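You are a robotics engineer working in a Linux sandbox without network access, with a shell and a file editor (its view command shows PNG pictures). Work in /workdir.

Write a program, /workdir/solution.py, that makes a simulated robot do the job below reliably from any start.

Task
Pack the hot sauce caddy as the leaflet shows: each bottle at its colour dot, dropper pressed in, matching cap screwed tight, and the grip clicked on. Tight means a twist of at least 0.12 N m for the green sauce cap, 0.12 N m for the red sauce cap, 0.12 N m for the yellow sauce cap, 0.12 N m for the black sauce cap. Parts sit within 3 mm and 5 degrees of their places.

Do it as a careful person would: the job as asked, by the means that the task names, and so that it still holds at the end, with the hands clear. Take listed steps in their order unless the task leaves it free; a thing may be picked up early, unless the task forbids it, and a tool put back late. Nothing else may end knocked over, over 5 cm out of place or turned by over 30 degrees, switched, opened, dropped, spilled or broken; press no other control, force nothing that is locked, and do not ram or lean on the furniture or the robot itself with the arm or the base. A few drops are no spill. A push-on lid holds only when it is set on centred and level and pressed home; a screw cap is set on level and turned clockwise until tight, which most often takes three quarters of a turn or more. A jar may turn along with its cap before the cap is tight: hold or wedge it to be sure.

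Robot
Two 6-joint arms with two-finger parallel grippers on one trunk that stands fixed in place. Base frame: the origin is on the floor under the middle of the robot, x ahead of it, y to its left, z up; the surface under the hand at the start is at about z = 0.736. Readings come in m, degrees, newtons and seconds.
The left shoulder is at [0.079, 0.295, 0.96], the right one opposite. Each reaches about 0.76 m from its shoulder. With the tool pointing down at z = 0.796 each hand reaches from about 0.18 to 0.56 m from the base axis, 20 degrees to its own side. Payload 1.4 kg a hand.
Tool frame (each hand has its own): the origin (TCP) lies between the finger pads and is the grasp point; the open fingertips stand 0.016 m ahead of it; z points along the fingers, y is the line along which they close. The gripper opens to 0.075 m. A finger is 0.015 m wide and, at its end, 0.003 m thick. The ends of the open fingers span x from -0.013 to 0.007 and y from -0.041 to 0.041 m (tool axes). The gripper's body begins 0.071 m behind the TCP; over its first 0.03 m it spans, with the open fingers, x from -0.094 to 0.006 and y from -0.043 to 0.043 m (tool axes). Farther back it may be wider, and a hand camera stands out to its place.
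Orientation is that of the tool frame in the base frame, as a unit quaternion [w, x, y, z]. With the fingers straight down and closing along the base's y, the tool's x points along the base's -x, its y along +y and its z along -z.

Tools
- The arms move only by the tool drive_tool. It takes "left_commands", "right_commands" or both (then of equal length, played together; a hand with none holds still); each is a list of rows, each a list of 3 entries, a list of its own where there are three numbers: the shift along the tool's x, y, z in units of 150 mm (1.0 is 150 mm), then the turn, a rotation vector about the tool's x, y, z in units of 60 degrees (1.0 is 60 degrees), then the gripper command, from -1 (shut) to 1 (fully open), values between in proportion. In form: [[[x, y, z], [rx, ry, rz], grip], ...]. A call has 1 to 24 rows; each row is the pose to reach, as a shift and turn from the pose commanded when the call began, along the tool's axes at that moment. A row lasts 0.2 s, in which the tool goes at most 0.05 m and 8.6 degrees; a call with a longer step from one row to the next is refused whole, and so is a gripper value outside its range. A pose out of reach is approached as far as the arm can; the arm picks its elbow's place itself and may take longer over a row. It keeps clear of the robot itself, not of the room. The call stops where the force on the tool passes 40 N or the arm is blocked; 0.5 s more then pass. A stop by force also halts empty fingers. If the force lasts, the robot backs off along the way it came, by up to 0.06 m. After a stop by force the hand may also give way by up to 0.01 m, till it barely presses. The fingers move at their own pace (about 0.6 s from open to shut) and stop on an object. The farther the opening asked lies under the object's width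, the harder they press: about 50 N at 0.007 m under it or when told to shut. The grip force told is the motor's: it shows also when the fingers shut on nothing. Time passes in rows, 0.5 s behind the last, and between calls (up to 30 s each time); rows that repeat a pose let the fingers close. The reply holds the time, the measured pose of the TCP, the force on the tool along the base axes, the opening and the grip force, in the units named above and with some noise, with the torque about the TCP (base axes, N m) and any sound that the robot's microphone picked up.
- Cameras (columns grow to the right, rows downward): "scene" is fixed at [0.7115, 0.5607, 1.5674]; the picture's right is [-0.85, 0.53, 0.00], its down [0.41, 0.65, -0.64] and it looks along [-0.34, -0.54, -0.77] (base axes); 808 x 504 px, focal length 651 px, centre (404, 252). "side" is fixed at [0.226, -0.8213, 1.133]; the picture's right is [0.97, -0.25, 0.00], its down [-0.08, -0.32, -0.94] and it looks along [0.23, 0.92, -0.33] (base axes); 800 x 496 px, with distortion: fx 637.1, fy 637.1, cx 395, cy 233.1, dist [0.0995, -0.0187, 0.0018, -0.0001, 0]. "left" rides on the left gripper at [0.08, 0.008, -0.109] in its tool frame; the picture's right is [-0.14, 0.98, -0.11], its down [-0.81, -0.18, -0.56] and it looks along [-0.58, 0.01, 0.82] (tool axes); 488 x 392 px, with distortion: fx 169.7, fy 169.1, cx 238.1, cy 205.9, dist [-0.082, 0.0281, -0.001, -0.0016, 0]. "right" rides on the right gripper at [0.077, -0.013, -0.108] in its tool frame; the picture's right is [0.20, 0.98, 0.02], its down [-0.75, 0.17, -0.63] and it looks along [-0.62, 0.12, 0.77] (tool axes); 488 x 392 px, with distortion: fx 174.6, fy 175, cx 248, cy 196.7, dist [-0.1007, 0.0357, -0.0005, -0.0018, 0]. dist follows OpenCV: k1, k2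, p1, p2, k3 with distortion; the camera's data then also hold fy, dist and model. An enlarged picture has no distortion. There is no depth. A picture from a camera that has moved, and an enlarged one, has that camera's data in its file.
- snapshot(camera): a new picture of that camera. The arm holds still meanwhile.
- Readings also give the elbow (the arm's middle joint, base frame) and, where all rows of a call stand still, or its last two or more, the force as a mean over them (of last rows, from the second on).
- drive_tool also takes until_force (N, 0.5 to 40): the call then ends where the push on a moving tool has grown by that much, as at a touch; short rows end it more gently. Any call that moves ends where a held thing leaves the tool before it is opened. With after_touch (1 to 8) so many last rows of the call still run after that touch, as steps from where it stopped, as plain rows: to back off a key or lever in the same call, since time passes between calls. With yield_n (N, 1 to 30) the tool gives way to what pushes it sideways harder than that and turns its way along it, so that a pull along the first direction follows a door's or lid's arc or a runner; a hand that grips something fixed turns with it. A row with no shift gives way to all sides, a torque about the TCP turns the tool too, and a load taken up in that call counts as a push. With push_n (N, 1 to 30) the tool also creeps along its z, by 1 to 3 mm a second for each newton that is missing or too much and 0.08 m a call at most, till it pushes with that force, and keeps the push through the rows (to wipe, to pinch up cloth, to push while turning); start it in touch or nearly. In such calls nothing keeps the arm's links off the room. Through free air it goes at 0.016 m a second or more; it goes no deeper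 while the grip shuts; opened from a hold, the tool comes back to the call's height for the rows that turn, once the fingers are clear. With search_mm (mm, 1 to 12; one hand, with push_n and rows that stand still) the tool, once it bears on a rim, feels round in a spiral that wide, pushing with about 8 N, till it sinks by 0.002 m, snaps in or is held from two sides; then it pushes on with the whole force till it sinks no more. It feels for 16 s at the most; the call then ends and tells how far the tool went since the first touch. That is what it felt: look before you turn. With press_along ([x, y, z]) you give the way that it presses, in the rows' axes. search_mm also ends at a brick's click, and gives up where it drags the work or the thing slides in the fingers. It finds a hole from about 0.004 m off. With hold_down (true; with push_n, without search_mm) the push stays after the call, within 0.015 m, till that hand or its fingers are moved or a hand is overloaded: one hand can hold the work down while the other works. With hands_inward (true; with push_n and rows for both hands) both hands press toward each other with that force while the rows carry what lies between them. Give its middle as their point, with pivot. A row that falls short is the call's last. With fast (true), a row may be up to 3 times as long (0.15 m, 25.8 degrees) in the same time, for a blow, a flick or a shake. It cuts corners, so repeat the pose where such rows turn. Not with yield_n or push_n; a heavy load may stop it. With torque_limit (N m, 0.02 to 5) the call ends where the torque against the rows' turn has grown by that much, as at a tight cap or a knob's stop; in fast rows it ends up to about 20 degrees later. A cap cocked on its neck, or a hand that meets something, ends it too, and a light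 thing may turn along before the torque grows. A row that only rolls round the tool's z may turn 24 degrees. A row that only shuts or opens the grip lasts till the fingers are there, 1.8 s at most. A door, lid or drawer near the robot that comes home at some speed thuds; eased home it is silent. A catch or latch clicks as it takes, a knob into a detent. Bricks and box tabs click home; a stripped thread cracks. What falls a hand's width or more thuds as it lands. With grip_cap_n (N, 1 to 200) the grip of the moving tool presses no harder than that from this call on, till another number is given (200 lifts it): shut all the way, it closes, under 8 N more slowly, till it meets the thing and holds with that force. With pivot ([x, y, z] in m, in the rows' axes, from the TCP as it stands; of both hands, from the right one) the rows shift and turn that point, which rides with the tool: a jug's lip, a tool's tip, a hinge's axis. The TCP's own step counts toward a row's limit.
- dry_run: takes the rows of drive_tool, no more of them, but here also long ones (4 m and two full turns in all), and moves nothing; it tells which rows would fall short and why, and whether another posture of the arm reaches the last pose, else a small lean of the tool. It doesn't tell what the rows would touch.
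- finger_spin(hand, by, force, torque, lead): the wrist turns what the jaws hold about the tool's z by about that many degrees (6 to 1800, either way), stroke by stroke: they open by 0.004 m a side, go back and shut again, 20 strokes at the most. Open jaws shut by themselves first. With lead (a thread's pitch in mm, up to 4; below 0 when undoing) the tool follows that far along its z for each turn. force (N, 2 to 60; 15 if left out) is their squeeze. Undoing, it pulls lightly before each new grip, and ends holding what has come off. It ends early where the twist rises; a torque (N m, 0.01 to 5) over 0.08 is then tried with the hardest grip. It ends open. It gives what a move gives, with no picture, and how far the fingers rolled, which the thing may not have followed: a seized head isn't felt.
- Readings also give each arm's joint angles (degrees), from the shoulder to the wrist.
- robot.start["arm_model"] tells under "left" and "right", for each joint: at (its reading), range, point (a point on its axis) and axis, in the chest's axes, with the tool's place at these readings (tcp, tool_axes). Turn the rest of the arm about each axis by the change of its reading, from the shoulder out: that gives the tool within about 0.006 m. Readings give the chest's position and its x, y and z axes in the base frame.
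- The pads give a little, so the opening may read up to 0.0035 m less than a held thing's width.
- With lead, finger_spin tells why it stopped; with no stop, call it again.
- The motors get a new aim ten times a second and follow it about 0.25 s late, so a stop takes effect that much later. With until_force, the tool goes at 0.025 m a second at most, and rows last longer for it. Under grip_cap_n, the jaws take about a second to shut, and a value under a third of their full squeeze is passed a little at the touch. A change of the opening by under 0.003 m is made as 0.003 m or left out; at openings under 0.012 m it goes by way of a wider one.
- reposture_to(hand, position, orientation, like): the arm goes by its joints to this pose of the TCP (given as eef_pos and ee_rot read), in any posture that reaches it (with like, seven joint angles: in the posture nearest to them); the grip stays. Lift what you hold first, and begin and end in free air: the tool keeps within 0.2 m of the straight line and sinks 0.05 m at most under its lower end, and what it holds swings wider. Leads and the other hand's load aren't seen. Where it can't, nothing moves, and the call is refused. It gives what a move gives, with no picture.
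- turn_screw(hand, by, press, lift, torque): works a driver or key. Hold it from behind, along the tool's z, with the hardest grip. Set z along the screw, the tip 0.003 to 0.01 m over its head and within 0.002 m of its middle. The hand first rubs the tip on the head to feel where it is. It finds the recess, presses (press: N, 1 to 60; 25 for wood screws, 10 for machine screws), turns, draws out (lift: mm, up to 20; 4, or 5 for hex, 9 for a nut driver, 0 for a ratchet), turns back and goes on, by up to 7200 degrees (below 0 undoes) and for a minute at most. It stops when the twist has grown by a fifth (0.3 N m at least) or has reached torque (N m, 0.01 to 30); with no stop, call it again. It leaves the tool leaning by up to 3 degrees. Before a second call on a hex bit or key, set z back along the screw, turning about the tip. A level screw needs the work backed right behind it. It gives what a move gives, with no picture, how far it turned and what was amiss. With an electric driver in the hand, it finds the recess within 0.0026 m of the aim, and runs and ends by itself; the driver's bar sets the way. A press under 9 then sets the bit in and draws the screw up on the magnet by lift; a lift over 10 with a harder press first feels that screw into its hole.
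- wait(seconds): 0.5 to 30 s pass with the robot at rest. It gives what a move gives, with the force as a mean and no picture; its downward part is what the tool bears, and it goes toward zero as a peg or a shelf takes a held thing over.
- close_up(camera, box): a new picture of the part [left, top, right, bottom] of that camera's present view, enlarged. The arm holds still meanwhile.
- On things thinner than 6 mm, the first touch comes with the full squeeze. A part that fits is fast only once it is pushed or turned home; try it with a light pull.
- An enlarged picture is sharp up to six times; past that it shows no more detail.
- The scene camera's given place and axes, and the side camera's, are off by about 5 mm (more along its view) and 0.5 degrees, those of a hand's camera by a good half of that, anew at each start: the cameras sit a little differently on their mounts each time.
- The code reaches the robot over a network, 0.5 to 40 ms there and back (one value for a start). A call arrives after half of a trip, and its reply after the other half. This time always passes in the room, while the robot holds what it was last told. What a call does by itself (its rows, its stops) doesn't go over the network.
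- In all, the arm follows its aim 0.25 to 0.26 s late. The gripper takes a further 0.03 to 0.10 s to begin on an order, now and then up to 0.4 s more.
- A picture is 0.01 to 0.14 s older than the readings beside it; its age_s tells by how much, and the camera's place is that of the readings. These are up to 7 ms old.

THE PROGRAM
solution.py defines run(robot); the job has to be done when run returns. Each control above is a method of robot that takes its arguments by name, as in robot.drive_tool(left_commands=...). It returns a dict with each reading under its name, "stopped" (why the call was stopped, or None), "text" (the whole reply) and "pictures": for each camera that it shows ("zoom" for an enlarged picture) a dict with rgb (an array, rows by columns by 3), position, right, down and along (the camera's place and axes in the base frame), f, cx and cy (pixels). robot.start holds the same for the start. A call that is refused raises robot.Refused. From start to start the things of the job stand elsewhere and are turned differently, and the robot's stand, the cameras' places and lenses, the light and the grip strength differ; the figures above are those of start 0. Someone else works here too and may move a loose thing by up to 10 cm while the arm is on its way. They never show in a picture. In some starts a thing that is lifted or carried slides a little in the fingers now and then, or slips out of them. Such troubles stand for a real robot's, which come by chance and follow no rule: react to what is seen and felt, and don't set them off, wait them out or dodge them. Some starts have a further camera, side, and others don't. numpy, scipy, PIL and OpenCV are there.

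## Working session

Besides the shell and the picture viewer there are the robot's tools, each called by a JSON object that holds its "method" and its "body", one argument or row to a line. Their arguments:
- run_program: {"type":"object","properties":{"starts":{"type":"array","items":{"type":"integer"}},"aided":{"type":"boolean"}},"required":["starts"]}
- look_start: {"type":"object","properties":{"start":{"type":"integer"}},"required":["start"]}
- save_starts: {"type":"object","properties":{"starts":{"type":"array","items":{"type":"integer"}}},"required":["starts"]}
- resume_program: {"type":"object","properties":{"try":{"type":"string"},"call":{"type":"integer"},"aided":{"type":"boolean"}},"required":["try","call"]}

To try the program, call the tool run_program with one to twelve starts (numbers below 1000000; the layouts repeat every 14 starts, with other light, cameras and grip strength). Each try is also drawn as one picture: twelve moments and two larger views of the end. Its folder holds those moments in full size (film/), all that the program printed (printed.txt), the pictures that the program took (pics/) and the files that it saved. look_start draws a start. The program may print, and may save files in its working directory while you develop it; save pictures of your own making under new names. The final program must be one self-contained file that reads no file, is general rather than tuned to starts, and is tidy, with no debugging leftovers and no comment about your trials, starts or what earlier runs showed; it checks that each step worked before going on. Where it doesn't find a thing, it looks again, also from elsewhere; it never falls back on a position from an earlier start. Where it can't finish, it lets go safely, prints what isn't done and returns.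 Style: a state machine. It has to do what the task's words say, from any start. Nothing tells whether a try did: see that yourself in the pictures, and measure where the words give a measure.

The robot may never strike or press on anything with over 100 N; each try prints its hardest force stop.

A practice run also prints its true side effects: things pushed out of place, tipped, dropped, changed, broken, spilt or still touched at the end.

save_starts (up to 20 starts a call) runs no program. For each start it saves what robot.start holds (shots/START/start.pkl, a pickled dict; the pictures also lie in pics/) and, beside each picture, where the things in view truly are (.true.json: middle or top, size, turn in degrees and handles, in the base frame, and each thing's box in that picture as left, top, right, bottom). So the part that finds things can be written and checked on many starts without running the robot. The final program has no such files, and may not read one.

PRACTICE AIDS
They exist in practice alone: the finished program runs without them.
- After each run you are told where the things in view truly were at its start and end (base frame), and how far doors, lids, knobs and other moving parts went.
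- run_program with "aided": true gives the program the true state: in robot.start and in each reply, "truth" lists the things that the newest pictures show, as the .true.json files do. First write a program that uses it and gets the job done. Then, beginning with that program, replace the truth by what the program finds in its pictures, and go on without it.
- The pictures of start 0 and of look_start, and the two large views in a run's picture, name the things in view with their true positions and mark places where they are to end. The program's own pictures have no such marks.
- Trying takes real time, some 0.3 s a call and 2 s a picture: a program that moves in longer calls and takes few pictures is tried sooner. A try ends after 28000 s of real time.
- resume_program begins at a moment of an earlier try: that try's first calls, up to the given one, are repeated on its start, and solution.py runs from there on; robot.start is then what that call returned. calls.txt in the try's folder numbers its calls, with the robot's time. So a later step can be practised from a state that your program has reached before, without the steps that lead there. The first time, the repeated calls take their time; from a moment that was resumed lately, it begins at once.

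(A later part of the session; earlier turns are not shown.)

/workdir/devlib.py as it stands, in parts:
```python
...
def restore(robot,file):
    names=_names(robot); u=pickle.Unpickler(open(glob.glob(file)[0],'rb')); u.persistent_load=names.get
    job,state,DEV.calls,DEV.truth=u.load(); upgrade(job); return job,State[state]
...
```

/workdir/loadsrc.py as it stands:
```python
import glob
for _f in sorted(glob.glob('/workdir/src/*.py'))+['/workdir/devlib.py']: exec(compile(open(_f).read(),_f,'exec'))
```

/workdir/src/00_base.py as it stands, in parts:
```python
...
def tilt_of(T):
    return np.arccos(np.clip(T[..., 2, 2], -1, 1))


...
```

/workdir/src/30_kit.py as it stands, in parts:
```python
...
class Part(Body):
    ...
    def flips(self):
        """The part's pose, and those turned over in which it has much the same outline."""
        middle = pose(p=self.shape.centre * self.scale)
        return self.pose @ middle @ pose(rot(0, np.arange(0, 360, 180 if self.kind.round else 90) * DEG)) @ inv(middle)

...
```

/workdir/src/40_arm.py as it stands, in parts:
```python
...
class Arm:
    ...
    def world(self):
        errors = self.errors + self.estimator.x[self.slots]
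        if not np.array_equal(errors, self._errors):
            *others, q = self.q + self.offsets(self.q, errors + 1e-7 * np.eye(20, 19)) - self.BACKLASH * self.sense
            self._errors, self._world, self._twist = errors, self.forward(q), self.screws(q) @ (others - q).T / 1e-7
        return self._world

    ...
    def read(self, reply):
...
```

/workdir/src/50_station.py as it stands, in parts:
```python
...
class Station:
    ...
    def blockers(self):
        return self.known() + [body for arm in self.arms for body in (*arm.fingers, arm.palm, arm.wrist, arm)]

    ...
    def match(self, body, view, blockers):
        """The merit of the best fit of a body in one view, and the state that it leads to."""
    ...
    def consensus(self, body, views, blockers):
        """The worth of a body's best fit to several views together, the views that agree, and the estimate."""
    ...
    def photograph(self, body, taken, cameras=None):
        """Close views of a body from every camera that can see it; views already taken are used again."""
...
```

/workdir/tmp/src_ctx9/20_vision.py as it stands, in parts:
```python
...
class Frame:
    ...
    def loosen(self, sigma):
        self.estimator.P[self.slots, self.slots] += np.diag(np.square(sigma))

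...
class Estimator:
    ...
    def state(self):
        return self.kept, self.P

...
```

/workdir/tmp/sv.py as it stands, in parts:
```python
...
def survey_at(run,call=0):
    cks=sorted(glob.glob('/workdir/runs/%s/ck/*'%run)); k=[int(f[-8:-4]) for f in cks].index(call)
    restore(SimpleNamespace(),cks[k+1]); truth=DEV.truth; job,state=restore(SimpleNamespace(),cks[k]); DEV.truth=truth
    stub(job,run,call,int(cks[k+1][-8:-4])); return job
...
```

```bash
cd /workdir && cat devlib.py && cat tmp/sv.py tmp/rp.py L m.py
```

```text
# dev helpers executed after the sources
import sys,time,pickle,traceback
np.set_printoptions(precision=1,suppress=True,linewidth=200,floatmode='fixed')
DEV=SimpleNamespace(log=None,n=0,calls=0,truth=[],pics=True)
def debug(*a):
    if DEV.log is None: DEV.log=open('log.txt','w')
    print('[%d]'%DEV.calls,*a,file=DEV.log,flush=True)
def debug_fit(st,body,first,traces):
    e=st.estimator; x=e.x; out=[]; sur=e.surprise if traces else 0
    for t0 in first:
        view=t0.view; DEV.n+=1; cam=([k for k,c in st.cameras.items() if c.frame is view.frame] or['?'])[0]
        rel=lambda:apply(inv(view.frame.world()),[body.centre])[0]; e.x=e.kept; a=rel(); e.x=x; d=norm(rel()-a)
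        ok=[t for t in traces if t.view is view]; f=ok[0] if ok else Trace(view,body,st.blockers())
        if not ok:
            f.merit=0
            if len(f.ids): f.search(4); f.equations(1.3)
        out.append('#%d %s %s%.2f/%.1f d%.1f'%(DEV.n,cam[:2],'' if ok else '!',f.merit,t0.share,d/MM))
        if not DEV.pics: continue
        im=view.rgb.copy()
        for t,c in((t0,(255,0,255)),(f,(0,255,255))):
            for p in t.pixels: cv2.circle(im,tuple((p*16).astype(int)),8 if t is t0 else 14,c,-1,cv2.LINE_AA,4)
        lo=np.maximum(t0.pixels.min(0)-60,0).astype(int); hi=(t0.pixels.max(0)+60).astype(int); im=im[lo[1]:hi[1],lo[0]:hi[0]].copy()
        cv2.putText(im,'%d %.2f'%(DEV.n,f.merit),(3,14),0,.5,(255,255,0),1)
        os.makedirs('fits',exist_ok=True); cv2.imwrite('fits/%04d.jpg'%DEV.n,im[...,::-1],[1,90])
    debug('  fit',body if isinstance(body,Part) else 'other','x2 %.0f'%sur,' '.join(out))
class Spy:
    def __init__(s,robot): s.r=robot; s.start=robot.start; s.Refused=robot.Refused
    def __getattr__(s,n):
        def f(**k):
            r=getattr(s.r,n)(**k); DEV.calls+=1; DEV.last=r; DEV.time=r.get('time',getattr(DEV,'time',0))
            if r.get('truth'):
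                new={t['name'] for t in r['truth']}; DEV.truth=r['truth']+[t for t in DEV.truth if t['name'] not in new]
            if r.get('stopped'): debug('STOPPED',r['stopped'])
            for l in r['text'].split('\n'):
                if n not in('close_up','snapshot') and 'joints allow' not in l and not l.startswith(('time','left_e','right_e','left_f','right_f','left_g','right_g','left_j','right_j','left_m','right_m','chest','truth')): debug('TEXT',l[:300])
            return r
        return f
def true_pose(t,kind,scale):
    R=rot(2,t['yaw']*DEG)@rot(1,t['tilt']*DEG)
    return pose(R,t['centre']-R@(kind.shape.centre*scale))
def seed(st,truth,noise=3):
    scale=[t for t in truth if t['name']=='tall divider'][0]['size'][2]/.176; dr=iter(st.droppers)
    for t in truth:
        n=t['name']; w=n.split()
        p={'sauce caddy':st.caddy,'low divider':st.low,'tall divider':st.tall,'caddy grip':st.grip}.get(n) or (next(dr) if n=='dropper insert' else st.bottles[w[0]] if w[-1]=='bottle' else st.caps[w[0]] if w[-1]=='cap' else None)
        if p: st.attach(p,st.table,spread(noise,noise if p is not st.caddy else 0,.2,noise),true_pose(t,p.kind,scale)); p.found=True
        if p is st.caddy: st.table.T[2,3]=t['foot_top_z'][0]; p.frame.T[2,3]=0
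    return scale
def show(p): T=p.pose; return '%s %s yaw %.1f tilt %.1f'%(p,p.centre/MM,heading(T[:3,0])/DEG,tilt_of(T)/DEG)
def versus(st,p):
    c=[t for t in DEV.truth if t['name'].split()[-1] in (p.kind.name.split()[-1],'insert' if p.kind is DROPPER else '')]
    if not c: return show(p)
    t=min(c,key=lambda t:norm(t['centre']-p.centre)); return show(p)+' | true %s yaw %s tilt %s'%(np.array(t['centre'])/MM,t['yaw'],t['tilt'])
def offline(s):
    import dev_util
    st=Station(SimpleNamespace(start=dev_util.load(s))); DEV.truth=dev_util.truth(s); st.estimator.size=seed(st,DEV.truth); return st
def debug_move(a,start,path,sense,shy,free):
    with open('moves.pkl','ab') as f: pickle.dump(dict(call=DEV.calls,side=a.side,start=start,path=np.array(path),sense=sense,shy=shy,free=free,q=a.q,aim=a.aim,push=a.push,extra=a.extra,lead=a.lead(a.q,sense),held=str(a.held),force=a.force,torque=a.torque,who=sys._getframe(2).f_code.co_name),f)
def offset(part):
    E=inv(part.seat)@part.pose; return '%s t%s'%(E[:3,3]/MM,E[:2,2]/DEG)+('' if part.kind.round else ' y%.1f'%((heading(E[:3,0])/DEG+90)%180-90))
def _names(robot):
    d={n:v for n,v in globals().items() if isinstance(v,(type,Kind)) and n!='SimpleNamespace'}; d.update({n+'.shape':v.shape for n,v in list(d.items()) if isinstance(v,Kind)}); d['robot']=robot; return d
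def checkpoint(job,state):
    ids={id(v):n for n,v in _names(job.robot).items()}; os.makedirs('ck',exist_ok=True)
    with open('ck/%04d.pkl'%DEV.calls,'wb') as f:
        p=pickle.Pickler(f); p.persistent_id=lambda o:ids.get(id(o)); p.dump((job,state.name,DEV.calls,DEV.truth))
    _libc.malloc_trim(0); import resource
    if DEV.calls!=getattr(DEV,'ck',-1) or state.name in('DONE','GIVE_UP'): debug('STATE',state.name,'t %.0f cpu %.0f mb %d'%(getattr(DEV,'time',0),time.process_time(),resource.getrusage(0).ru_maxrss//1000))
    DEV.ck=DEV.calls
def restore(robot,file):
    names=_names(robot); u=pickle.Unpickler(open(glob.glob(file)[0],'rb')); u.persistent_load=names.get
    job,state,DEV.calls,DEV.truth=u.load(); upgrade(job); return job,State[state]
def dev_run(robot,hook=None):
    robot=Spy(robot); DEV.start=int(os.getcwd().split('start')[-1].split('_')[0])
    if str(DEV.start) in open('/workdir/noside.txt').read().split(): robot.start.get('pictures',{}).pop('side',None)
    try:
        if robot.start.get('time',1)>0:
            job,state=restore(robot,open('/workdir/resume.txt').read().strip()); job.station.call('wait',seconds=.5)
        else: job,state=Job(robot),State.SURVEY
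        if hook: hook(job)
        job.run(state)
        if os.path.exists('/workdir/tmp/after%d.py'%DEV.start): exec(open('/workdir/tmp/after%d.py'%DEV.start).read(),dict(globals(),job=job))
    except Exception: debug(traceback.format_exc()); print(traceback.format_exc()[-150:])
def resume(robot,file,make=lambda r:Station(r)):
    file=glob.glob('/workdir/runs/'+file+'.pkl')[0]; d=pickle.load(open(file,'rb')); now=robot.start
    robot.start=d.get('start') or pickle.load(open('/workdir/shots/%s/start.pkl'%file.split('start')[1].split('/')[0],'rb'))
    made=make(robot); st=getattr(made,'station',made); e=st.estimator; m=e.members; e.P=np.pad(d['P'],(0,len(e.x)-len(d['P']))); e.size=d['size']
    for f,s in zip(m[:m.index(st.table)+1],d['members']):
        if isinstance(f,Frame): f.parent=None if s['parent'] is None else m[s['parent']]; f.T=s['T']
        else: f.__dict__.update(s); f.held=None if s['held'] is None else st.parts[s['held']]
    for a in st.arms: a.read(now)
    DEV.more=d['more']; return made
def assembled(st,x,y,yaw,capz=124):
    s=st.scale*MM; c=st.caddy.frame; z=np.zeros(6); c.place(st.table,pose(rot(2,yaw*DEG),(x,y,0)),z)
    st.low.frame.place(c,pose(rot(2,np.pi/2),(0,0,FLOOR*s)),z); st.tall.frame.place(c,pose(p=(0,0,FLOOR*s)),z)
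    for col,cell,d in zip(COLOURS,CELLS,st.droppers):
        b=st.bottles[col].frame; b.place(c,pose(p=np.array([*cell,1])*(DOT_X,DOT_Y,FLOOR)*s),z); d.frame.place(b,pose(p=132.5*s*UP),z); st.caps[col].frame.place(b,pose(p=capz*s*UP),z)
def replay(s,k=0,st=None,make=lambda r:Station(r)):
    d=sorted(glob.glob('/workdir/runs/*_start%d/survey0.pkl'%s))[-1].rsplit('/',1)[0]; S=pickle.load(open(d+'/survey%d.pkl'%k,'rb')); cache={}; made=None
    if st is None: made=resume(SimpleNamespace(start=S['last']),d.split('/')[-1]+'/aside%d'%k,make); st=getattr(made,'station',made)
    else:
        for a in st.arms: a.read(S['last'])
    def close_up(camera,box):
        c=st.cameras[camera]; zoom=c.size[0]/(box[2]-box[0]); f=c.f*zoom; hi=bool(f>1.15*S['panos'][camera,False]['f'] and (camera,True) in S['panos']); p=S['panos'][camera,hi]; DEV.calls+=1
        if (camera,hi) not in cache: cache[camera,hi]=cv2.imread(d+'/pano%d_%s_%d.jpg'%(k,camera,hi))[...,::-1].copy()
        m=((np.array(box[:2])+box[2:])/2-c.centre)/c.f; u=m
        for _ in range(9): r2=min(u@u,3); u=m/(1+c.bulge[0]*r2+c.bulge[1]*r2**2)
        cen=c.size/2-u*f; g=f/p['f']; sh=cen-.5-g*(np.array([p['cx'],p['cy']])-.5)
        if abs(g-1)<.03: g=1.; f=p['f']; sh=np.round(cen-np.array([p['cx'],p['cy']])); cen=sh+[p['cx'],p['cy']]
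        return {'pictures':{'zoom':dict(rgb=cv2.warpAffine(cache[camera,hi],np.column_stack([g*np.eye(2),sh]),c.size.tolist()),f=f,cx=cen[0],cy=cen[1])}}
    for n,c in st.cameras.items(): c.panorama=lambda pts,n=n,c=c:View(dict(S['panos'][n,False],rgb=cv2.imread(d+'/pano%d_%s_0.jpg'%(k,n))[...,::-1]),c.frame)
    st.robot.close_up=close_up; DEV.truth=S['truth']; return made or st

import ctypes,fcntl
_libc=ctypes.CDLL('libc.so.6')
_survey=Job.survey
def _locked(job):
    f=None
    while not f and any(not p.found and p.kind.grasps for p in job.station.parts):
        for k in range(3):
            g=open('/tmp/slot%d'%k,'w')
            try: fcntl.flock(g,fcntl.LOCK_EX|fcntl.LOCK_NB); f=g; break
            except OSError: g.close()
        else: import select; select.select([],[],[],2)
    try:
        first=not job.eyes; r=_survey(job)
        if first and str(getattr(DEV,'start','')) in open('/workdir/flip.txt').read().split():
            for c in job.station.caps:
                if c.unsure: c.frame.T=inv(c.frame.parent.world())@c.flips()[1]; debug('FLIPPED',c)
        return r
    finally: _libc.malloc_trim(0); f and f.close()
Job.survey=_locked
def fake_read(arm,q,gap=.06):
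    T=arm.forward(q); s=arm.side
    arm.read({s+'_joint angles':np.insert(q/DEG,2,0),s+'_ee_rot':np.roll(Rotation.from_matrix(T[:3,:3]).as_quat(),1),s+'_eef_pos':T[:3,3],'chest position':np.array([0,0,.96]),s+'_finger_gap':gap,s+'_ft_torque':[0,0,0],s+'_force':[0,0,0]})
def picture_of(run,call):
    import json
    d='/workdir/runs/'+run; calls=[l.split() for l in open(d+'/calls.txt')]; k=[int(c[0]) for c in calls if c[-1]=='close_up'].index(call)
    f=sorted(glob.glob(d+'/pics/*zoom*.png'),key=lambda f:int(f.split('/')[-1].split('_')[0]))[k]
    p=json.load(open(f[:-4]+'.json')); p['rgb']=cv2.imread(f)[...,::-1].copy(); return p
def upgrade(job):
    st=job.station
    if not hasattr(st,'trunk'):
        st.trunk=Body(trunk_shape(),Frame(st.estimator)); st.mishaps=[]
    job.planner.without=None
    for p in st.parts: p.__dict__.setdefault('misses',0); p.__dict__.setdefault('unsure',False)
    for a in st.arms:
        if not hasattr(a,'calibration'):
            a.calibration=a.calibrated(); a.errors=np.r_[0,.45*DEG,.3*DEG,a.errors[3:6],1,np.zeros(12)]; a.ajar=0; a._errors=None
            a.slots=slice(a.slots.start,a.slots.start+19)
def topview(st,mark=None,label=''):
    im=np.full((330,560,3),255,np.uint8); px=lambda p:np.int32(np.column_stack([(.4-p[:,1])*700,(.75-p[:,0])*700]))
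    for p in sorted(st.known(),key=lambda p:(p is mark,bool(p.kind.grasps))):
        h=cv2.convexHull(px(apply(p.sized,p.shape.vertices))); cv2.polylines(im,[h],True,(255,0,0) if p is mark else (0,0,0),1+(p is mark))
        if p.kind is PARTS_BOARD:
            for q in px(apply(p.sized,p.shape.points)): cv2.circle(im,tuple(q),0,(0,120,0))
    cv2.putText(im,label,(3,14),0,.5,(0,0,255),1); return im
# offline replay of a survey of a run: job=survey_at(run,call)
import sys; A=sys.argv[1:]; sys.argv=sys.argv[:1]; _m=__name__; __name__='x'; exec(open('/workdir/tmp/rp.py').read()); import json,io
def stub(job,run,lo,hi):
    st=job.station; d='/workdir/runs/'+run; calls=[int(l.split()[0]) for l in open(d+'/calls.txt') if l.split()[-1]=='close_up']
    files=sorted(glob.glob(d+'/pics/*zoom*.png'),key=lambda f:int(f.split('/')[-1].split('_')[0])); P=[]
    for c,f in zip(calls,files):
        if lo<c<=hi: P.append(dict(json.load(open(f[:-4]+'.json')),rgb=cv2.imread(f)[...,::-1].copy()))
    def close_up(camera,box):
        c=st.cameras[camera]; f=c.f*c.size[0]/(box[2]-box[0]); m=((np.array(box[:2])+box[2:])/2-c.centre)/c.f; u=m
        for _ in range(9): r2=min(u@u,3); u=m/(1+c.bulge[0]*r2+c.bulge[1]*r2**2)
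        cen=c.size/2-u*f; mine=[p for p in P if norm(p['position']-c.frame.world()[:3,3])<.04]
        for p in mine:
            if abs(p['f']/f-1)<.03 and norm(cen-(p['cx'],p['cy']))<40: return {'pictures':{'zoom':p}}
        rgb=np.zeros((*c.size[::-1],3),np.uint8)
        for p in sorted(mine,key=lambda p:p['f']):
            g=f/p['f']
            if g>.6: cv2.warpAffine(p['rgb'],np.column_stack([g*np.eye(2),cen-.5-g*(np.array([p['cx'],p['cy']])-.5)]),c.size.tolist(),rgb,cv2.INTER_LINEAR,cv2.BORDER_TRANSPARENT)
        return {'pictures':{'zoom':dict(rgb=rgb,f=f,cx=cen[0],cy=cen[1])}}
    st.robot.close_up=close_up; M=[m for m in moves(run) if m['call']<=hi]
    job.worker.travel=lambda a,q:fake_read(a,[m for m in M if m['side']==a.side][-1]['q'],a.gap if a.held else .04)
    job.planner.vantage=lambda *a:None
def survey_at(run,call=0):
    cks=sorted(glob.glob('/workdir/runs/%s/ck/*'%run)); k=[int(f[-8:-4]) for f in cks].index(call)
    restore(SimpleNamespace(),cks[k+1]); truth=DEV.truth; job,state=restore(SimpleNamespace(),cks[k]); DEV.truth=truth
    stub(job,run,call,int(cks[k+1][-8:-4])); return job
if _m=='__main__':
    for run in A[1:]:
        run,_,call=run.partition(':'); job=survey_at(run,int(call or 0)); DEV.log=io.StringIO(); _survey(job); import re
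        print(run,*[l[:150] for l in DEV.log.getvalue().split('\n') if re.search(A[0],l)],sep='\n  ')
import os; os.chdir('/workdir/tmp'); exec(open('/workdir/loadsrc.py').read())
DEV.log=sys.stdout; DEV.pics=False
def moves(run):
    f=open('/workdir/runs/%s/moves.pkl'%run,'rb'); out=[]
    try:
        while 1: out.append(pickle.load(f))
    except EOFError: return out
def load(run,call):
    f=[f for f in sorted(glob.glob('/workdir/runs/%s/ck/*'%run)) if int(f[-8:-4])<=call][-1]
    job,_=restore(SimpleNamespace(),f); st=job.station; st.allows=lambda *a:True
    for m in moves(run):
        if int(f[-8:-4])<m['call']<=call: a=st.arms[m['side']=='right']; fake_read(a,m['q'],a.gap)
    return job,st
if __name__=='__main__':
    run='041_start22'; job,st=load(run,1155); fake_read(st.arms[0],st.arms[0].q,.044)
    V=[View(picture_of(run,c),st.cameras[n].frame) for c,n in zip((1156,1157,1158),('left','right','scene'))]
    b=st.bottles[0]; cap=st.caps[0]; b.frame.loosen(b.play); e=st.estimator
    print([st.doubt(cap,c)/MM for c in st.cameras.values()])
    for a in st.arms: print(a.errors[:6]/DEG,a.errors[6:9]/MM,a.errors[9:]/DEG,'\n  sd',np.sqrt(np.diag(e.P)[a.slots])/DEG)
    s0=e.state()
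    for order in((0,1),(1,0)):
        for k in order:
            m,s=st.match(cap,V[k],st.blockers()); x=s[0]-s0[0]; print(k,'%.3f'%m,'chi2 %.1f'%(x@np.linalg.pinv(s0[1],1e-14)@x),x[b.frame.slots]*1e3)
            if m>GOOD_FIT: e.restore(s); print('  doubts',np.array([st.doubt(cap,c)/MM for c in st.cameras.values()]))
        e.restore(s0)
#!/bin/bash
# L run from to [width] [-f]
awk -v a=$2 -v b=$3 '{n=substr($1,2)+0} n>=a&&n<=b' /workdir/runs/$1/log.txt | { [ "$5" = -f ] && grep -v "settle\|route" || grep -v "  fit\|settle\|route\|candidate"; } | sed 's/  */ /g;s/\[ /[/g' | cut -c1-${4:-150}
import sys,os
from dev_util import *
# m.py run cols width ids/files...
run,cols,w=sys.argv[1],int(sys.argv[2]),int(sys.argv[3]); ims=[]
d=(glob.glob(f'/workdir/runs/{run}') or [run])[0]
for f in sys.argv[4:]:
    i=rd(f'{d}/fits/{int(f):04d}.jpg' if f.isdigit() else f'{d}/{f}'); k=min(w/i.shape[1],.72*w/i.shape[0])
    ims.append(cv2.resize(i,None,fx=k,fy=k,interpolation=cv2.INTER_AREA if k<1 else cv2.INTER_CUBIC))
save('a.png',tile(ims,cols))
```

```bash
cd /workdir && grep -n "green cap\|TROUBLE\|mouth" runs/044_start33/log.txt | grep -v "stroke" | sed 's/  */ /g' | cut -c1-190 | head -70
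```

```text
31:[74] mouth grip tilt 0
32:[74] mouth grip tilt 90 0.93 0.94 0.95
33:[74] mouth grip tilt 180 0.94 0.92 0.95
34:[74] mouth grip tilt 90
36:[74] candidate green cap 0.24 [361.2 240.8 746.0]
38:[78] fit green cap x2 2 #34 le 0.96/1.0 d1.4 #35 ri 0.93/1.0 d1.2 #36 sc 0.95/0.9 d1.2 #37 si 0.95/1.0 d1.7
39:[82] mouth green cap tilt 90
40:[82] mouth green cap tilt 90 1.47
41:[82] found green cap [359.3 241.9 759.9] yaw -89.5 tilt 89.9 | true [358.0 242.0 760.0] yaw -93.0 tilt 90
44:[90] mouth red cap tilt 0
45:[90] mouth red cap tilt 180 0.88 0.92 0.84
49:[98] mouth yellow cap tilt 0
50:[98] mouth yellow cap tilt 180 0.93 0.93 0.93 0.95
54:[106] mouth black cap tilt 0
55:[106] mouth black cap tilt 180 0.57 1.40 0.84 0.87
655:[1630] fetch green cap direct 4.3 plan 4.3 left [-8.7 0.0 20.1] slant 80 goal [358.8 -26.9 144.2] [ 0.0 -0.0 1.0]
657:[1636] fit green cap x2 0 #685 le !0.38/1.0 d0.5 #686 ri !0.54/0.5 d0.5 #687 sc !0.74/0.5 d0.5 #688 si !0.53/1.0 d0.5
658:[1640] fit green cap x2 9 #689 le !0.19/1.0 d6.9 #690 ri !0.31/0.5 d6.9 #691 sc 0.91/0.5 d6.9 #692 si !0.26/1.0 d6.9
659:[1646] fit green cap x2 0 #693 le !0.23/1.0 d0.0 #694 ri !0.35/0.3 d0.0 #695 si !0.24/0.7 d0.0
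660:[1650] fit green cap x2 0 #696 le !0.24/1.0 d0.0 #697 ri !0.33/0.3 d0.0 #698 si !0.23/0.7 d0.0
661:[1650] TROUBLE CAPS the green cap isn't where it was
672:[1675] fit green cap x2 0 #705 le !0.67/1.0 d7.0 #706 ri !0.75/1.0 d7.0 #707 sc !0.73/0.5 d7.0 #708 si !0.53/1.0 d7.0
673:[1679] fit green cap x2 4 #709 le !0.49/1.0 d7.7 #710 ri 0.84/1.0 d7.8 #711 sc 0.94/0.5 d7.8 #712 si !0.48/1.0 d7.7
675:[1679] fetch green cap direct 6.5 plan 6.5 left [-8.2 0.0 21.8] slant 70 goal [358.7 -26.9 144.2] [ 0.0 -0.0 1.0]
678:[1685] fit green cap x2 2 #713 le !0.35/1.0 d0.3 #714 ri 0.65/0.5 d2.5 #715 sc 0.92/0.6 d0.3 #716 si !0.45/1.0 d0.3
679:[1691] fit green cap x2 1 #717 le !0.33/1.0 d0.3 #718 sc 0.84/0.2 d0.3 #719 si !0.43/0.8 d0.3
681:[1695] grasp green cap [359.4 242.7 760.3] yaw -125.6 tilt 93.0 | true [358.0 244.0 760.0] yaw -89.0 tilt 90 gap 28.4 of 29.2
682:[1700] fit green cap x2 1 #720 le 0.66/0.9 d1.3 #721 sc 0.85/0.4 d1.2 #722 si !0.37/0.7 d1.2
683:[1700] held green cap [360.3 244.4 778.3] yaw -89.5 tilt 90.1 | true [358.0 246.0 777.0] yaw -89.0 tilt 90 [-0.1 -2.6 0.2] [-0.2 0.1 -0.6]
688:[1714] fit green cap x2 21 #730 le 0.71/0.8 d6.9 #731 ri 0.87/0.2 d6.9 #732 sc 0.84/0.5 d6.9 #733 si 0.83/0.3 d6.9
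691:[1732] TROUBLE CAPS something holds the left hand back
697:[1745] fit green cap x2 18 #734 le 0.73/0.9 d4.9 #735 ri 0.90/0.3 d6.2 #736 sc 0.90/0.6 d6.3 #737 si 0.90/0.2 d6.4
698:[1749] mouth green cap tilt 1
699:[1749] mouth green cap tilt 179 1.32
704:[1758] fit green cap x2 1 #741 le 0.74/0.9 d1.0 #742 si 0.74/0.9 d1.0
706:[1775] fit green cap x2 0 #743 le !0.23/0.8 d0.0 #744 ri !0.07/0.3 d0.0 #745 sc !-0.02/0.3 d0.0 #746 si !0.14/1.0 d0.0
707:[1779] fit green cap x2 0 #747 le !0.14/0.8 d23.2 #748 ri !0.77/0.3 d23.7 #749 sc !0.79/0.3 d23.2 #750 si !0.26/1.0 d23.2
708:[1779] TROUBLE CAPS the green cap isn't where it was
719:[1803] fit green cap x2 11 #757 le !0.25/1.0 d22.8 #758 sc 0.90/1.0 d22.8 #759 si !0.22/1.0 d22.8
721:[1803] fetch green cap direct 3.7 plan 3.7 right [-6.1 0.0 25.2] slant 40 goal [359.2 -26.8 144.3] [-0.0 -0.0 1.0]
724:[1810] fit green cap x2 0 #760 le !0.11/1.0 d0.2 #761 ri !0.33/1.0 d0.2 #762 sc 0.90/1.0 d0.2 #763 si !0.21/1.0 d0.2
725:[1816] fit green cap x2 0 #764 le !0.15/1.0 d0.1 #765 ri !0.28/1.0 d0.1 #766 sc 0.83/0.4 d0.1 #767 si !0.25/1.0 d0.1
726:[1817] TROUBLE CAPS the fingers missed the green cap
737:[1843] fit green cap x2 0 #773 le !0.15/0.9 d0.0 #774 ri !0.33/0.9 d0.0 #775 sc !0.36/1.0 d0.0 #776 si !0.22/1.0 d0.0
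738:[1847] fit green cap x2 28 #777 le !0.24/0.9 d20.0 #778 ri 0.92/0.9 d20.2 #779 sc 0.90/1.0 d19.9 #780 si !0.18/1.0 d20.0
740:[1847] fetch green cap direct 5.9 plan 5.9 left [-8.6 0.0 20.8] slant 70 goal [359.3 -26.8 144.3] [-0.0 -0.0 1.0]
743:[1852] fit green cap x2 19 #781 le 0.82/1.0 d5.2 #782 sc 0.89/1.0 d4.8 #783 si 0.77/1.0 d4.8
744:[1857] fit green cap x2 10 #784 le 0.78/1.0 d0.4 #785 sc 0.81/0.8 d0.6 #786 si !0.47/0.7 d0.6
747:[1869] TROUBLE CAPS something holds the left hand back
758:[1894] fit green cap x2 2 #793 le !0.62/1.0 d1.6 #794 ri !0.48/0.2 d1.6 #795 sc 0.88/1.0 d1.6 #796 si 0.74/1.0 d1.6
760:[1894] fetch green cap direct 7.3 plan 7.3 left [-8.9 0.0 18.4] slant 90 goal [359.2 -26.8 144.2] [-0.0 -0.0 1.0]
763:[1900] fit green cap x2 2 #797 le !0.50/1.0 d0.1 #798 ri 0.84/0.2 d1.4 #799 sc 0.88/0.9 d0.1 #800 si 0.76/1.0 d0.0
764:[1904] fit green cap x2 0 #801 le !0.69/1.0 d0.7 #802 si !0.75/1.0 d0.1
765:[1907] fit green cap x2 0 #803 le !0.69/1.0 d0.7 #804 ri !0.84/0.2 d0.2 #805 si !0.76/1.0 d0.1
766:[1907] TROUBLE CAPS the green cap isn't where it was
777:[1932] fit green cap x2 4 #812 le 0.74/1.0 d0.2 #813 ri 0.89/1.0 d0.6 #814 sc 0.90/1.0 d0.1 #815 si 0.77/1.0 d0.1
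779:[1932] fetch green cap direct 9.3 plan 9.3 left [-8.9 0.0 18.4] slant 90 goal [359.2 -26.8 144.3] [-0.0 -0.0 1.0]
782:[1937] fit green cap x2 0 #816 le !0.42/1.0 d0.1 #817 sc 0.88/1.0 d0.1 #818 si 0.75/1.0 d0.1
783:[1941] fit green cap x2 0 #819 le !0.35/1.0 d0.0 #820 si !0.28/1.0 d0.0
784:[1944] fit green cap x2 0 #821 le !0.68/1.0 d7.5 #822 si !0.73/1.0 d7.5
785:[1944] TROUBLE CAPS the green cap isn't where it was
796:[1968] fit green cap x2 1 #829 le !0.63/1.0 d7.0 #830 sc 0.89/1.0 d7.0 #831 si 0.76/1.0 d7.0
798:[1968] fetch green cap direct 7.2 plan 7.2 right [-5.9 1.6 25.2] slant 40 goal [359.2 -26.7 144.3] [ 0.0 -0.0 1.0]
801:[1975] fit green cap x2 5 #832 le 0.67/0.8 d1.6 #833 ri 0.84/1.0 d1.5 #834 sc 0.90/1.0 d0.1 #835 si 0.77/1.0 d0.1
802:[1981] fit green cap x2 0 #836 le !0.68/0.6 d0.1 #837 ri !0.86/1.0 d1.0 #838 sc !0.75/0.4 d0.1 #839 si !0.69/0.8 d0.1
803:[1985] fit green cap x2 0 #840 le !0.65/0.6 d0.1 #841 ri !0.85/1.0 d1.0 #842 sc !0.72/0.4 d0.2 #843 si !0.70/0.8 d0.1
804:[1985] TROUBLE CAPS the green cap isn't where it was
815:[2010] fit green cap x2 7 #849 le 0.73/1.0 d2.7 #850 sc 0.89/1.0 d0.0 #851 si 0.77/1.0 d0.0
817:[2010] fetch green cap direct 9.2 plan 9.2 right [-5.9 1.6 25.2] slant 40 goal [359.2 -26.8 144.3] [-0.0 -0.0 1.0]
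820:[2017] fit green cap x2 4 #852 le 0.67/0.8 d1.3 #853 ri 0.84/1.0 d1.4 #854 sc 0.90/1.0 d0.1 #855 si 0.78/1.0 d0.1
```

```bash
cd /workdir && python m.py 044_start33 4 330 34 35 36 37 685 686 687 688 713 714 715 716 734 735 736 737
```

```text
(no output)
```

View /workdir/tmp/a.png

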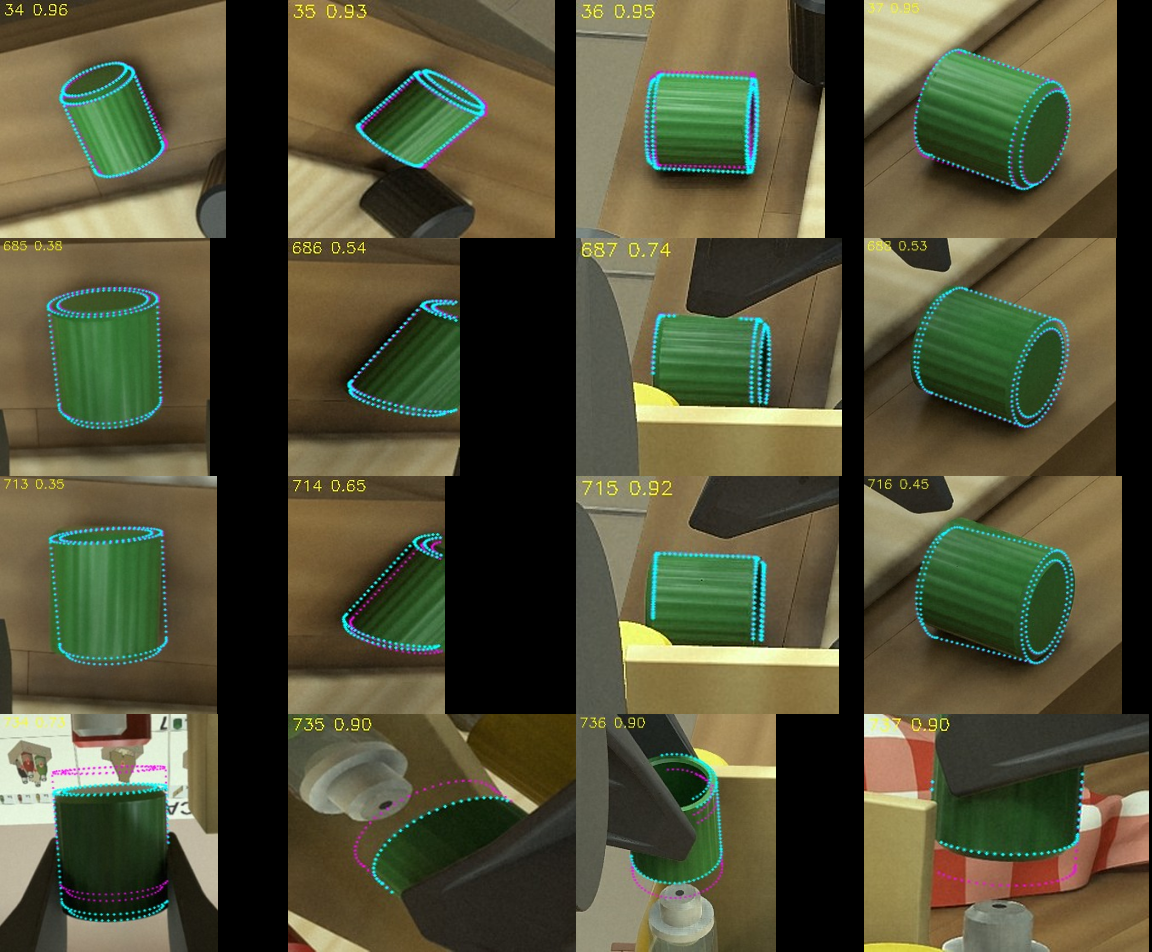

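```bash
cd /workdir && cat > tmp/fl.py <<'E'
import sys; RUNS=sys.argv[1:]; sys.argv=sys.argv[:1]; __name__='y'
exec(open('/workdir/tmp/sv.py').read())
for run in RUNS:
    job=survey_at(run,0); DEV.log=io.StringIO(); _survey(job); st=job.station
    for p in st.caps:
        if not p.found: continue
        views=st.photograph(p,[]); out=[]; kept=p.frame.T; s0=st.estimator.state()
        for T in p.flips():
            p.frame.T=inv(p.frame.parent.world())@T; p.frame.loosen(p.play)
            w,ag,x=st.consensus(p,views,st.blockers())
            out.append('%.2f['%w+' '.join('%.2f'%st.match(p,v,st.blockers())[0] for v in views)+']'); st.estimator.restore(s0); p.frame.T=kept
        print(run,p,'tilt %.0f'%(tilt_of(p.pose)/DEG),*out,flush=True)
E
(python tmp/fl.py 044_start33 044_start19 044_start28 044_start31 > tmp/o1.txt 2>&1 &  python tmp/fl.py 043_start19 043_start22 043_start14 044_start34 > tmp/o2.txt 2>&1; wait); cat tmp/o1.txt tmp/o2.txt
```

```text
044_start33 green cap tilt 90 1.78[0.96 0.92 0.95 0.97] 0.76[0.62 0.72 0.80 0.62]
044_start33 red cap tilt 0 1.93[0.99 0.96 0.99 0.99] 1.19[0.87 0.83 0.83 0.74]
044_start33 yellow cap tilt 0 1.97[1.00 0.99 1.00 1.00] 1.10[0.88 0.83 0.83 0.67]
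044_start33 black cap tilt 0 1.90[0.98 0.95 0.99 0.98] 1.05[0.87 0.79 0.83 0.70]
044_start19 green cap tilt 90 1.22[0.97 0.82 0.94] 0.60[0.71 0.71 0.81]
044_start19 red cap tilt 0 1.40[0.98 0.95 0.98] 0.90[0.83 0.82 0.82]
044_start19 yellow cap tilt 0 1.44[0.99 0.96 0.99] 0.93[0.87 0.82 0.82]
044_start19 black cap tilt 0 1.41[0.99 0.94 0.98] 0.93[0.89 0.78 0.82]
044_start28 green cap tilt 0 1.90[0.95 0.97 0.99 0.99] 1.13[0.83 0.79 0.83 0.78]
044_start28 red cap tilt 0 1.85[1.00 0.95 0.92 0.99] 1.12[0.87 0.72 0.77 0.79]
044_start28 yellow cap tilt 0 1.95[0.99 0.98 1.00 0.98] 1.21[0.86 0.81 0.84 0.77]
044_start28 black cap tilt 0 1.87[1.00 0.95 0.98 0.95] 1.16[0.84 0.80 0.82 0.76]
044_start31 green cap tilt 0 1.31[0.98 0.84 0.98] 0.89[0.82 0.87 0.82]
044_start31 red cap tilt 0 1.34[0.99 0.87 0.98] 1.01[0.82 0.93 0.80]
044_start31 yellow cap tilt 0 1.33[0.98 0.90 0.98] 0.88[0.83 0.87 0.81]
044_start31 black cap tilt 0 1.32[0.97 0.89 0.97] 0.90[0.80 0.86 0.81]
043_start19 green cap tilt 90 1.19[0.97 0.79 0.93] 0.57[0.69 0.65 0.81]
043_start19 red cap tilt 0 1.43[0.98 0.96 0.99] 0.91[0.83 0.84 0.82]
043_start19 yellow cap tilt 0 1.44[0.99 0.95 0.99] 0.93[0.87 0.82 0.82]
043_start19 black cap tilt 0 1.40[1.00 0.92 0.98] 0.93[0.89 0.80 0.82]
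043_start22 green cap tilt 0 1.46[0.98 0.99 0.98] 0.87[0.81 0.83 0.82]
043_start22 red cap tilt 0 1.46[0.99 0.99 0.99] 0.98[0.87 0.84 0.81]
043_start22 yellow cap tilt 0 1.46[0.99 0.99 0.98] 0.87[0.83 0.82 0.79]
043_start22 black cap tilt 0 1.44[0.97 1.00 0.98] 0.86[0.82 0.83 0.82]
043_start14 green cap tilt 0 1.91[1.00 0.97 0.99 0.97] 1.03[0.89 0.80 0.79 0.66]
043_start14 red cap tilt 0 1.87[0.99 0.96 0.96 0.96] 1.01[0.89 0.77 0.84 0.73]
043_start14 yellow cap tilt 0 1.94[0.98 0.97 1.00 1.00] 1.08[0.87 0.80 0.80 0.65]
043_start14 black cap tilt 0 1.90[0.99 0.98 0.96 0.99] 1.03[0.85 0.81 0.82 0.63]
044_start34 green cap tilt 0 1.38[0.96 0.95 0.97] 0.91[0.83 0.78 0.80]
044_start34 red cap tilt 0 1.40[0.94 0.97 0.99] 0.89[0.70 0.87 0.85]
044_start34 yellow cap tilt 0 1.45[0.97 0.98 1.00] 0.90[0.79 0.83 0.85]
044_start34 black cap tilt 0 1.42[0.98 0.96 0.99] 0.97[0.83 0.83 0.86]
```

```bash
cd /workdir && sed -n '/^class View/,$p' src/20_vision.py
```

```text
class View:
    """A picture without distortion, and the frame of the camera that took it."""

    BINS = 12

    def __init__(self, picture, frame):
        self.frame, self.rgb, self.f = frame, np.ascontiguousarray(picture["rgb"]), picture["f"]
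        self.centre = np.array([picture["cx"], picture["cy"]]) - 0.5
        if picture.get("dist") is not None:
            K = np.array([[self.f, 0, self.centre[0]], [0, self.f, self.centre[1]], [0, 0, 1]])
            lens = K.copy()
            lens[1, 1] = picture["fy"]
            self.rgb = cv2.undistort(self.rgb, lens, np.array(picture["dist"], float), None, K)
        self.size = np.array(self.rgb.shape[1::-1])
        self._ridges, self._tints = {}, {}

    @cached_property
    def tone(self):
        return cv2.GaussianBlur(22 * np.sqrt(self.rgb.astype(np.float32) + 12), (0, 0), 0.8)

    @property
    def eye(self):
        return self.frame.world()[:3, 3]

    def project(self, points, T=None):
        """Pixels and depths of world points."""
        local = apply(inv(self.frame.world() if T is None else T), points)
        depth = np.maximum(local[..., 2], 1e-3)
        return self.f * local[..., :2] / depth[..., None] + self.centre, depth

    def inside(self, pixels, margin=3):
        return ((pixels >= margin) & (pixels < self.size - 1 - margin)).all(-1)

    def shows(self, pixels):
        """Whether each of a grid of pixels is on the picture, of which a wide view may leave parts blank."""
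        return cv2.remap(self.rgb, pixels, None, cv2.INTER_NEAREST).max(-1) > 6

    def steps(self, pixels, normals, reach):
        """Offsets and strengths of the sharp changes of colour along each normal."""
        k = np.arange(-reach - 4, reach + 5)
        across = np.array([-2.0, 0, 2.0])[:, None, None, None] * (normals[:, ::-1] * [1, -1])[:, None]
        grid = (pixels[:, None] + k[:, None] * normals[:, None] + across).astype(np.float32)
        colours = cv2.remap(self.tone, grid.reshape(-1, len(k), 2), None, cv2.INTER_LINEAR,
                            borderMode=cv2.BORDER_REPLICATE).reshape(3, -1, len(k), 3).mean(0)
        slope = norm(colours[:, 2:] - colours[:, :-2]) / 2
        before, here, after = slope[:, 2:-4], slope[:, 3:-3], slope[:, 4:-2]
        strength = here - np.minimum(slope[:, :-6], slope[:, 6:])
        strength[(here < before) | (here <= after)] = 0
        fraction = (after - before) / np.maximum(2 * (2 * here - before - after), 1e-6)
        return k[4:-4] + np.clip(fraction, -0.5, 0.5), strength

    @staticmethod
    def shrunken(picture, shrink):
        return cv2.resize(picture, None, fx=1 / shrink, fy=1 / shrink, interpolation=cv2.INTER_AREA)

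    def ridges(self, shrink):
        """For each direction, how much every pixel of a shrunken picture is an edge across it, in percent."""
        if shrink not in self._ridges:
            even = odd = 0
            for channel in cv2.split(self.shrunken(self.tone, shrink)):
                gx, gy = (cv2.Scharr(channel, cv2.CV_32F, *d, scale=1 / 32) for d in ((1, 0), (0, 1)))
                even, odd = even + gx * gx - gy * gy, odd + 2 * gx * gy
            power = np.hypot(even, odd) + 1e-6
            maps = self._ridges[shrink] = np.zeros((self.BINS, *np.add(power.shape, 2)), np.int8)
            for layer, a in zip(maps, np.arange(self.BINS) * 2 * np.pi / self.BINS):
                agreement = (even * np.float32(np.cos(a)) + odd * np.float32(np.sin(a))) / power
                response = np.clip(300 * agreement - 180, 0, 100) * power / (power + 40)
                layer[1:-1, 1:-1] = cv2.GaussianBlur(response, (0, 0), 0.7) - cv2.blur(response, (13, 13)) * 0.7
        return self._ridges[shrink]

    def tinted(self, shrink, tint):
        """How much every pixel of a shrunken picture has a tint, in percent."""
        self._tints = {key: kept for key, kept in self._tints.items() if key[1] == tint}
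        if (shrink, tint) not in self._tints:
            strips = np.array_split(self.shrunken(self.rgb, shrink), 16)
            self._tints[shrink, tint] = np.pad(np.vstack([np.int8(100 * likeness(s, tint)) for s in strips]), 1)[None]
        return self._tints[shrink, tint]

    def sample(self, maps, shrink, points, layers, shifts):
        """The mean of shrunken maps over each set of world points, under each shift of the points."""
        T, (height, width) = self.frame.world(), maps.shape[1:]
        lens = np.diag([self.f / shrink, self.f / shrink, 1])
        lens[2, :2] = (self.centre + 0.5) / shrink + 1
        points, shifts = (np.float32(np.moveaxis(p @ T[:3, :3] @ lens, -1, 0)).copy() for p in (points - T[:3, 3], shifts))
        means = np.zeros((points.shape[1], shifts.shape[1]), np.float32)
        starts = np.broadcast_to(np.int32(layers * height * width), points.shape[1:])
        count = 40000 // (points.shape[2] * shifts.shape[1]) + 1
        for first in range(0, len(means), count):
            some = slice(first, first + count)
            x, y, depth = points[:, some, :, None] + shifts[:, None, None]
            depth = np.maximum(depth, 1e-3)
            cells = np.int32((x / depth).clip(0, width - 1)) + width * np.int32((y / depth).clip(0, height - 1))
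            means[some] = maps.take(cells + starts[some, :, None]).sum(1, np.int16)
        return means / (100 * points.shape[2])

    def edge_score(self, pixels, normals, shifts, shrink):
        """The mean edge response of an outline under each shift, in shrunken pixels."""
        maps = self.ridges(shrink)
        bins = np.round(heading(normals) / np.pi * self.BINS).astype(int) % self.BINS
        cells = np.round((pixels + 0.5) / shrink + 0.5).astype(np.int32)
        x = np.clip(cells[:, 0] + shifts[:, :1], 0, maps.shape[2] - 1)
        y = np.clip(cells[:, 1] + shifts[:, 1:], 0, maps.shape[1] - 1)
        return maps[bins, y, x].mean(1) / 100


class Trace:
    """The edges of one body that one view should show, and the changes of colour near them."""

    def __init__(self, view, body, blockers=(), margin=3):
        self.view, self.body = view, body
        eye, sized = view.eye, body.sized
        local_eye = apply(inv(sized), [eye])[0]
        points, tangents = body.shape.edges(local_eye)
        ids = np.flatnonzero(~body.shape.hides(points, local_eye, -0.12 * MM))
        whole = max(len(ids), 1)
        world = apply(sized, points)
        pixels, depth = view.project(world)
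        run = view.project(world + 1e-4 * tangents @ sized[:3, :3].T)[0] - pixels
        self.length = norm(run) * depth / (1e-4 * view.f)
        ids = ids[view.inside(pixels[ids], margin) & (depth[ids] > 0.02) & (self.length[ids] > 0.15)]
        for other in blockers:
            if other is not body and len(ids):
                ids = ids[~other.hides(world[ids] + 3 * MM * unit(eye - world[ids]), eye, 0.7 * MM)]
        self.ids, self.share = ids, len(ids) / whole
        self.points, self.pixels, self.depth = points[ids], pixels[ids], depth[ids]
        self.normals = unit(run[ids, ::-1] * [1, -1])

    def search(self, reach):
        self.offsets, strength = self.view.steps(self.pixels, self.normals, reach)
        self.quality = np.where(strength > 1.2, strength / (np.abs(strength) + 7), 0)

    def motion(self):
        """How the estimator's errors move (six rows) and grow (one row) the body before the camera."""
        M = np.pad(self.body.frame.twist() - self.view.frame.twist(), ((0, 1), (0, 0)))
        M[6, 0] = self.body.shape.scaled
        return M

    def flow(self):
        """The points' pixels and depths now, and how the pixels change with each row of the motion."""
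        T, sized = self.view.frame.world(), self.body.sized
        world = apply(sized, self.points)
        pixels, depth = self.view.project(world, T)
        pull = self.view.f * T[:3, :2].T - (pixels - self.view.centre)[:, :, None] * T[:3, 2]
        pull /= depth[:, None, None]
        growth = pull @ (world - sized[:3, 3])[:, :, None]
        return pixels, depth, np.concatenate([pull, np.cross(world[:, None], pull), growth], -1)

    def equations(self, width):
        """Information and pull of the likeliest edges; merit tells how much of the outline is borne out."""
        pixels, depth, flow = self.flow()
        gaps = self.offsets - ((pixels - self.pixels) * self.normals).sum(1)[:, None]
        likelihood = self.quality * np.exp(-0.5 * (gaps / width) ** 2)
        best = np.arange(len(gaps)), likelihood.argmax(1)
        self.merit = np.mean(np.minimum(likelihood[best] / 0.35, 1)) - 0.12 * (1 - self.share)
        weight = likelihood[best] / (0.5 ** 2 + (0.35 * MM * self.view.f / depth) ** 2) * min(1, 60 / len(gaps))
        J, M = np.einsum("ij,ijk->ik", self.normals, flow), self.motion()
        return M.T @ (J.T * weight @ J) @ M, M.T @ (J.T @ (weight * gaps[best]))

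    def guesses(self, count=3):
        """The likeliest errors of the estimate, found by sliding the outline, and their coarseness in pixels."""
        estimator, M = self.body.frame.estimator, self.motion()
        values, vectors = np.linalg.eigh(M @ estimator.P @ M.T)
        roots, vectors = np.sqrt(values[values > 1e-13]), vectors[:, values > 1e-13]
        few = slice(None, None, len(self.ids) // 130 + 1)
        pixels, normals, flow = self.pixels[few], self.normals[few], self.flow()[2][few] @ (vectors * roots)
        drift = flow.mean(0)
        undo = np.linalg.pinv(drift)
        in_place = np.eye(len(roots)) - undo @ drift
        warp = np.sqrt(np.mean(np.sum((np.einsum("ij,ijk->ik", normals, flow) @ in_place) ** 2, 1)))
        reach, extent = 3.5 * norm(drift), norm(np.ptp(pixels, axis=0))
        if reach.max() < 3 and warp < 1:
            return []
        shrink = max(1, round(min(max(reach.max() / 22, warp / 2.5, extent / 160), extent / 30)))
        xs, ys = (np.arange(-n, n + 1) for n in np.minimum(reach / shrink + 1, 45).astype(int))
        shifts = np.stack(np.meshgrid(xs, ys), -1).reshape(-1, 2).astype(np.int32)
        distance = np.sum(shifts @ inv(drift @ drift.T / shrink ** 2 + 0.3 * np.eye(2)) * shifts, 1)
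        shifts, distance = shifts[distance < 14], distance[distance < 14]
        draws = int(np.clip(14 * (warp / shrink) ** 2, 1, 70))
        samples = np.random.default_rng(0).normal(size=(draws, len(roots))) @ in_place
        samples[0] = 0
        scores = np.array([self.view.edge_score(pixels + flow @ z, normals, shifts, shrink)
                           - 0.002 * (z @ z + distance) for z in samples])
        best, found = scores.max(0), []
        top, undo = best.max(), drift.T @ inv(drift @ drift.T + 0.1 * shrink ** 2 * np.eye(2))
        while len(found) < count and best.max() >= min(0.65 * top, top):
            k = best.argmax()
            z = samples[scores[:, k].argmax()] + undo @ shifts[k] * shrink
            found.append((estimator.kept + estimator.P @ M.T @ (vectors / roots) @ z, shrink))
            best[norm(shifts - shifts[k]) < 3] = -9
        return found


class Camera:
    """One of the robot's cameras, and the frame that tells where it truly is."""

    def __init__(self, robot, name, frame):
        self.robot, self.name, self.frame = robot, name, frame
        picture = robot.start["pictures"][name]
        self.size = np.array(picture["rgb"].shape[1::-1])
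        self.f, self.centre = picture["f"], np.array([picture["cx"], picture["cy"]])
        self.bulge = picture["dist"][:2] if picture.get("dist") is not None else (0, 0)

    def pixels(self, local):
        """Where points in the camera's axes show in its plain picture."""
        flat = local[..., :2] / np.maximum(local[..., 2:], 1e-6)
        r2 = np.minimum(np.sum(flat ** 2, -1), 3)[..., None]
        return self.f * flat * (1 + self.bulge[0] * r2 + self.bulge[1] * r2 ** 2) + self.centre

    def box_around(self, points, pad=0.0):
        """The part of the camera's view that holds the points, or None."""
        local = apply(inv(self.frame.world()), points)
        local = local[local[:, 2] > 0.3 * norm(local)]
        if not len(local):
            return None
        pixels = self.pixels(local)
        per_metre = self.f / local[:, 2].mean()
        low = np.clip(pixels.min(0) - pad * per_metre, 0, self.size)
        high = np.clip(pixels.max(0) + pad * per_metre, 0, self.size)
        if (high - low).min() < 6:
            return None
        span = self.size * np.clip(((high - low) / self.size).max(), max(1 / 6, per_metre / 4500), 1)
        low = np.clip((low + high - span) / 2, 0, self.size - span)
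        return [int(v) for v in (*low, *(low + span))]

    def shoot(self, box):
        return View(self.robot.close_up(camera=self.name, box=box)["pictures"]["zoom"], self.frame)

    def panorama(self, points):
        """One wide view of the points, joined from enlarged pictures; None if the camera sees few of them."""
        tiles, local = 2 if self.f > 0.5 * self.size[0] else 4, apply(inv(self.frame.world()), points)
        span, pixels = self.size / (0.9 * tiles + 0.1), self.pixels(local)
        local = local[((pixels > 0) & (pixels < self.size)).all(1)]
        if len(local) < 20:
            return None
        views = [self.shoot([int(v) for v in (*low, *(low + span))])
                 for low in itertools.product(*np.linspace(0, self.size - span, tiles).T)
                 if ((pixels > low) & (pixels < low + span)).all(1).any()]
        f = self.f * self.size[0] / span[0]
        flat = f * local[:, :2] / local[:, 2:]
        low, size = flat.min(0) - 20, np.ptp(flat, axis=0).astype(int) + 40
        rgb = np.zeros((*size[::-1], 3), np.uint8)
        for view in views:
            M = np.column_stack([np.eye(2) * f / view.f, -view.centre * f / view.f - low])
            cv2.warpAffine(view.rgb, M, size.tolist(), rgb, cv2.INTER_LINEAR, cv2.BORDER_TRANSPARENT)
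        return View({"rgb": rgb, "f": f, "cx": 0.5 - low[0], "cy": 0.5 - low[1]}, self.frame)
```

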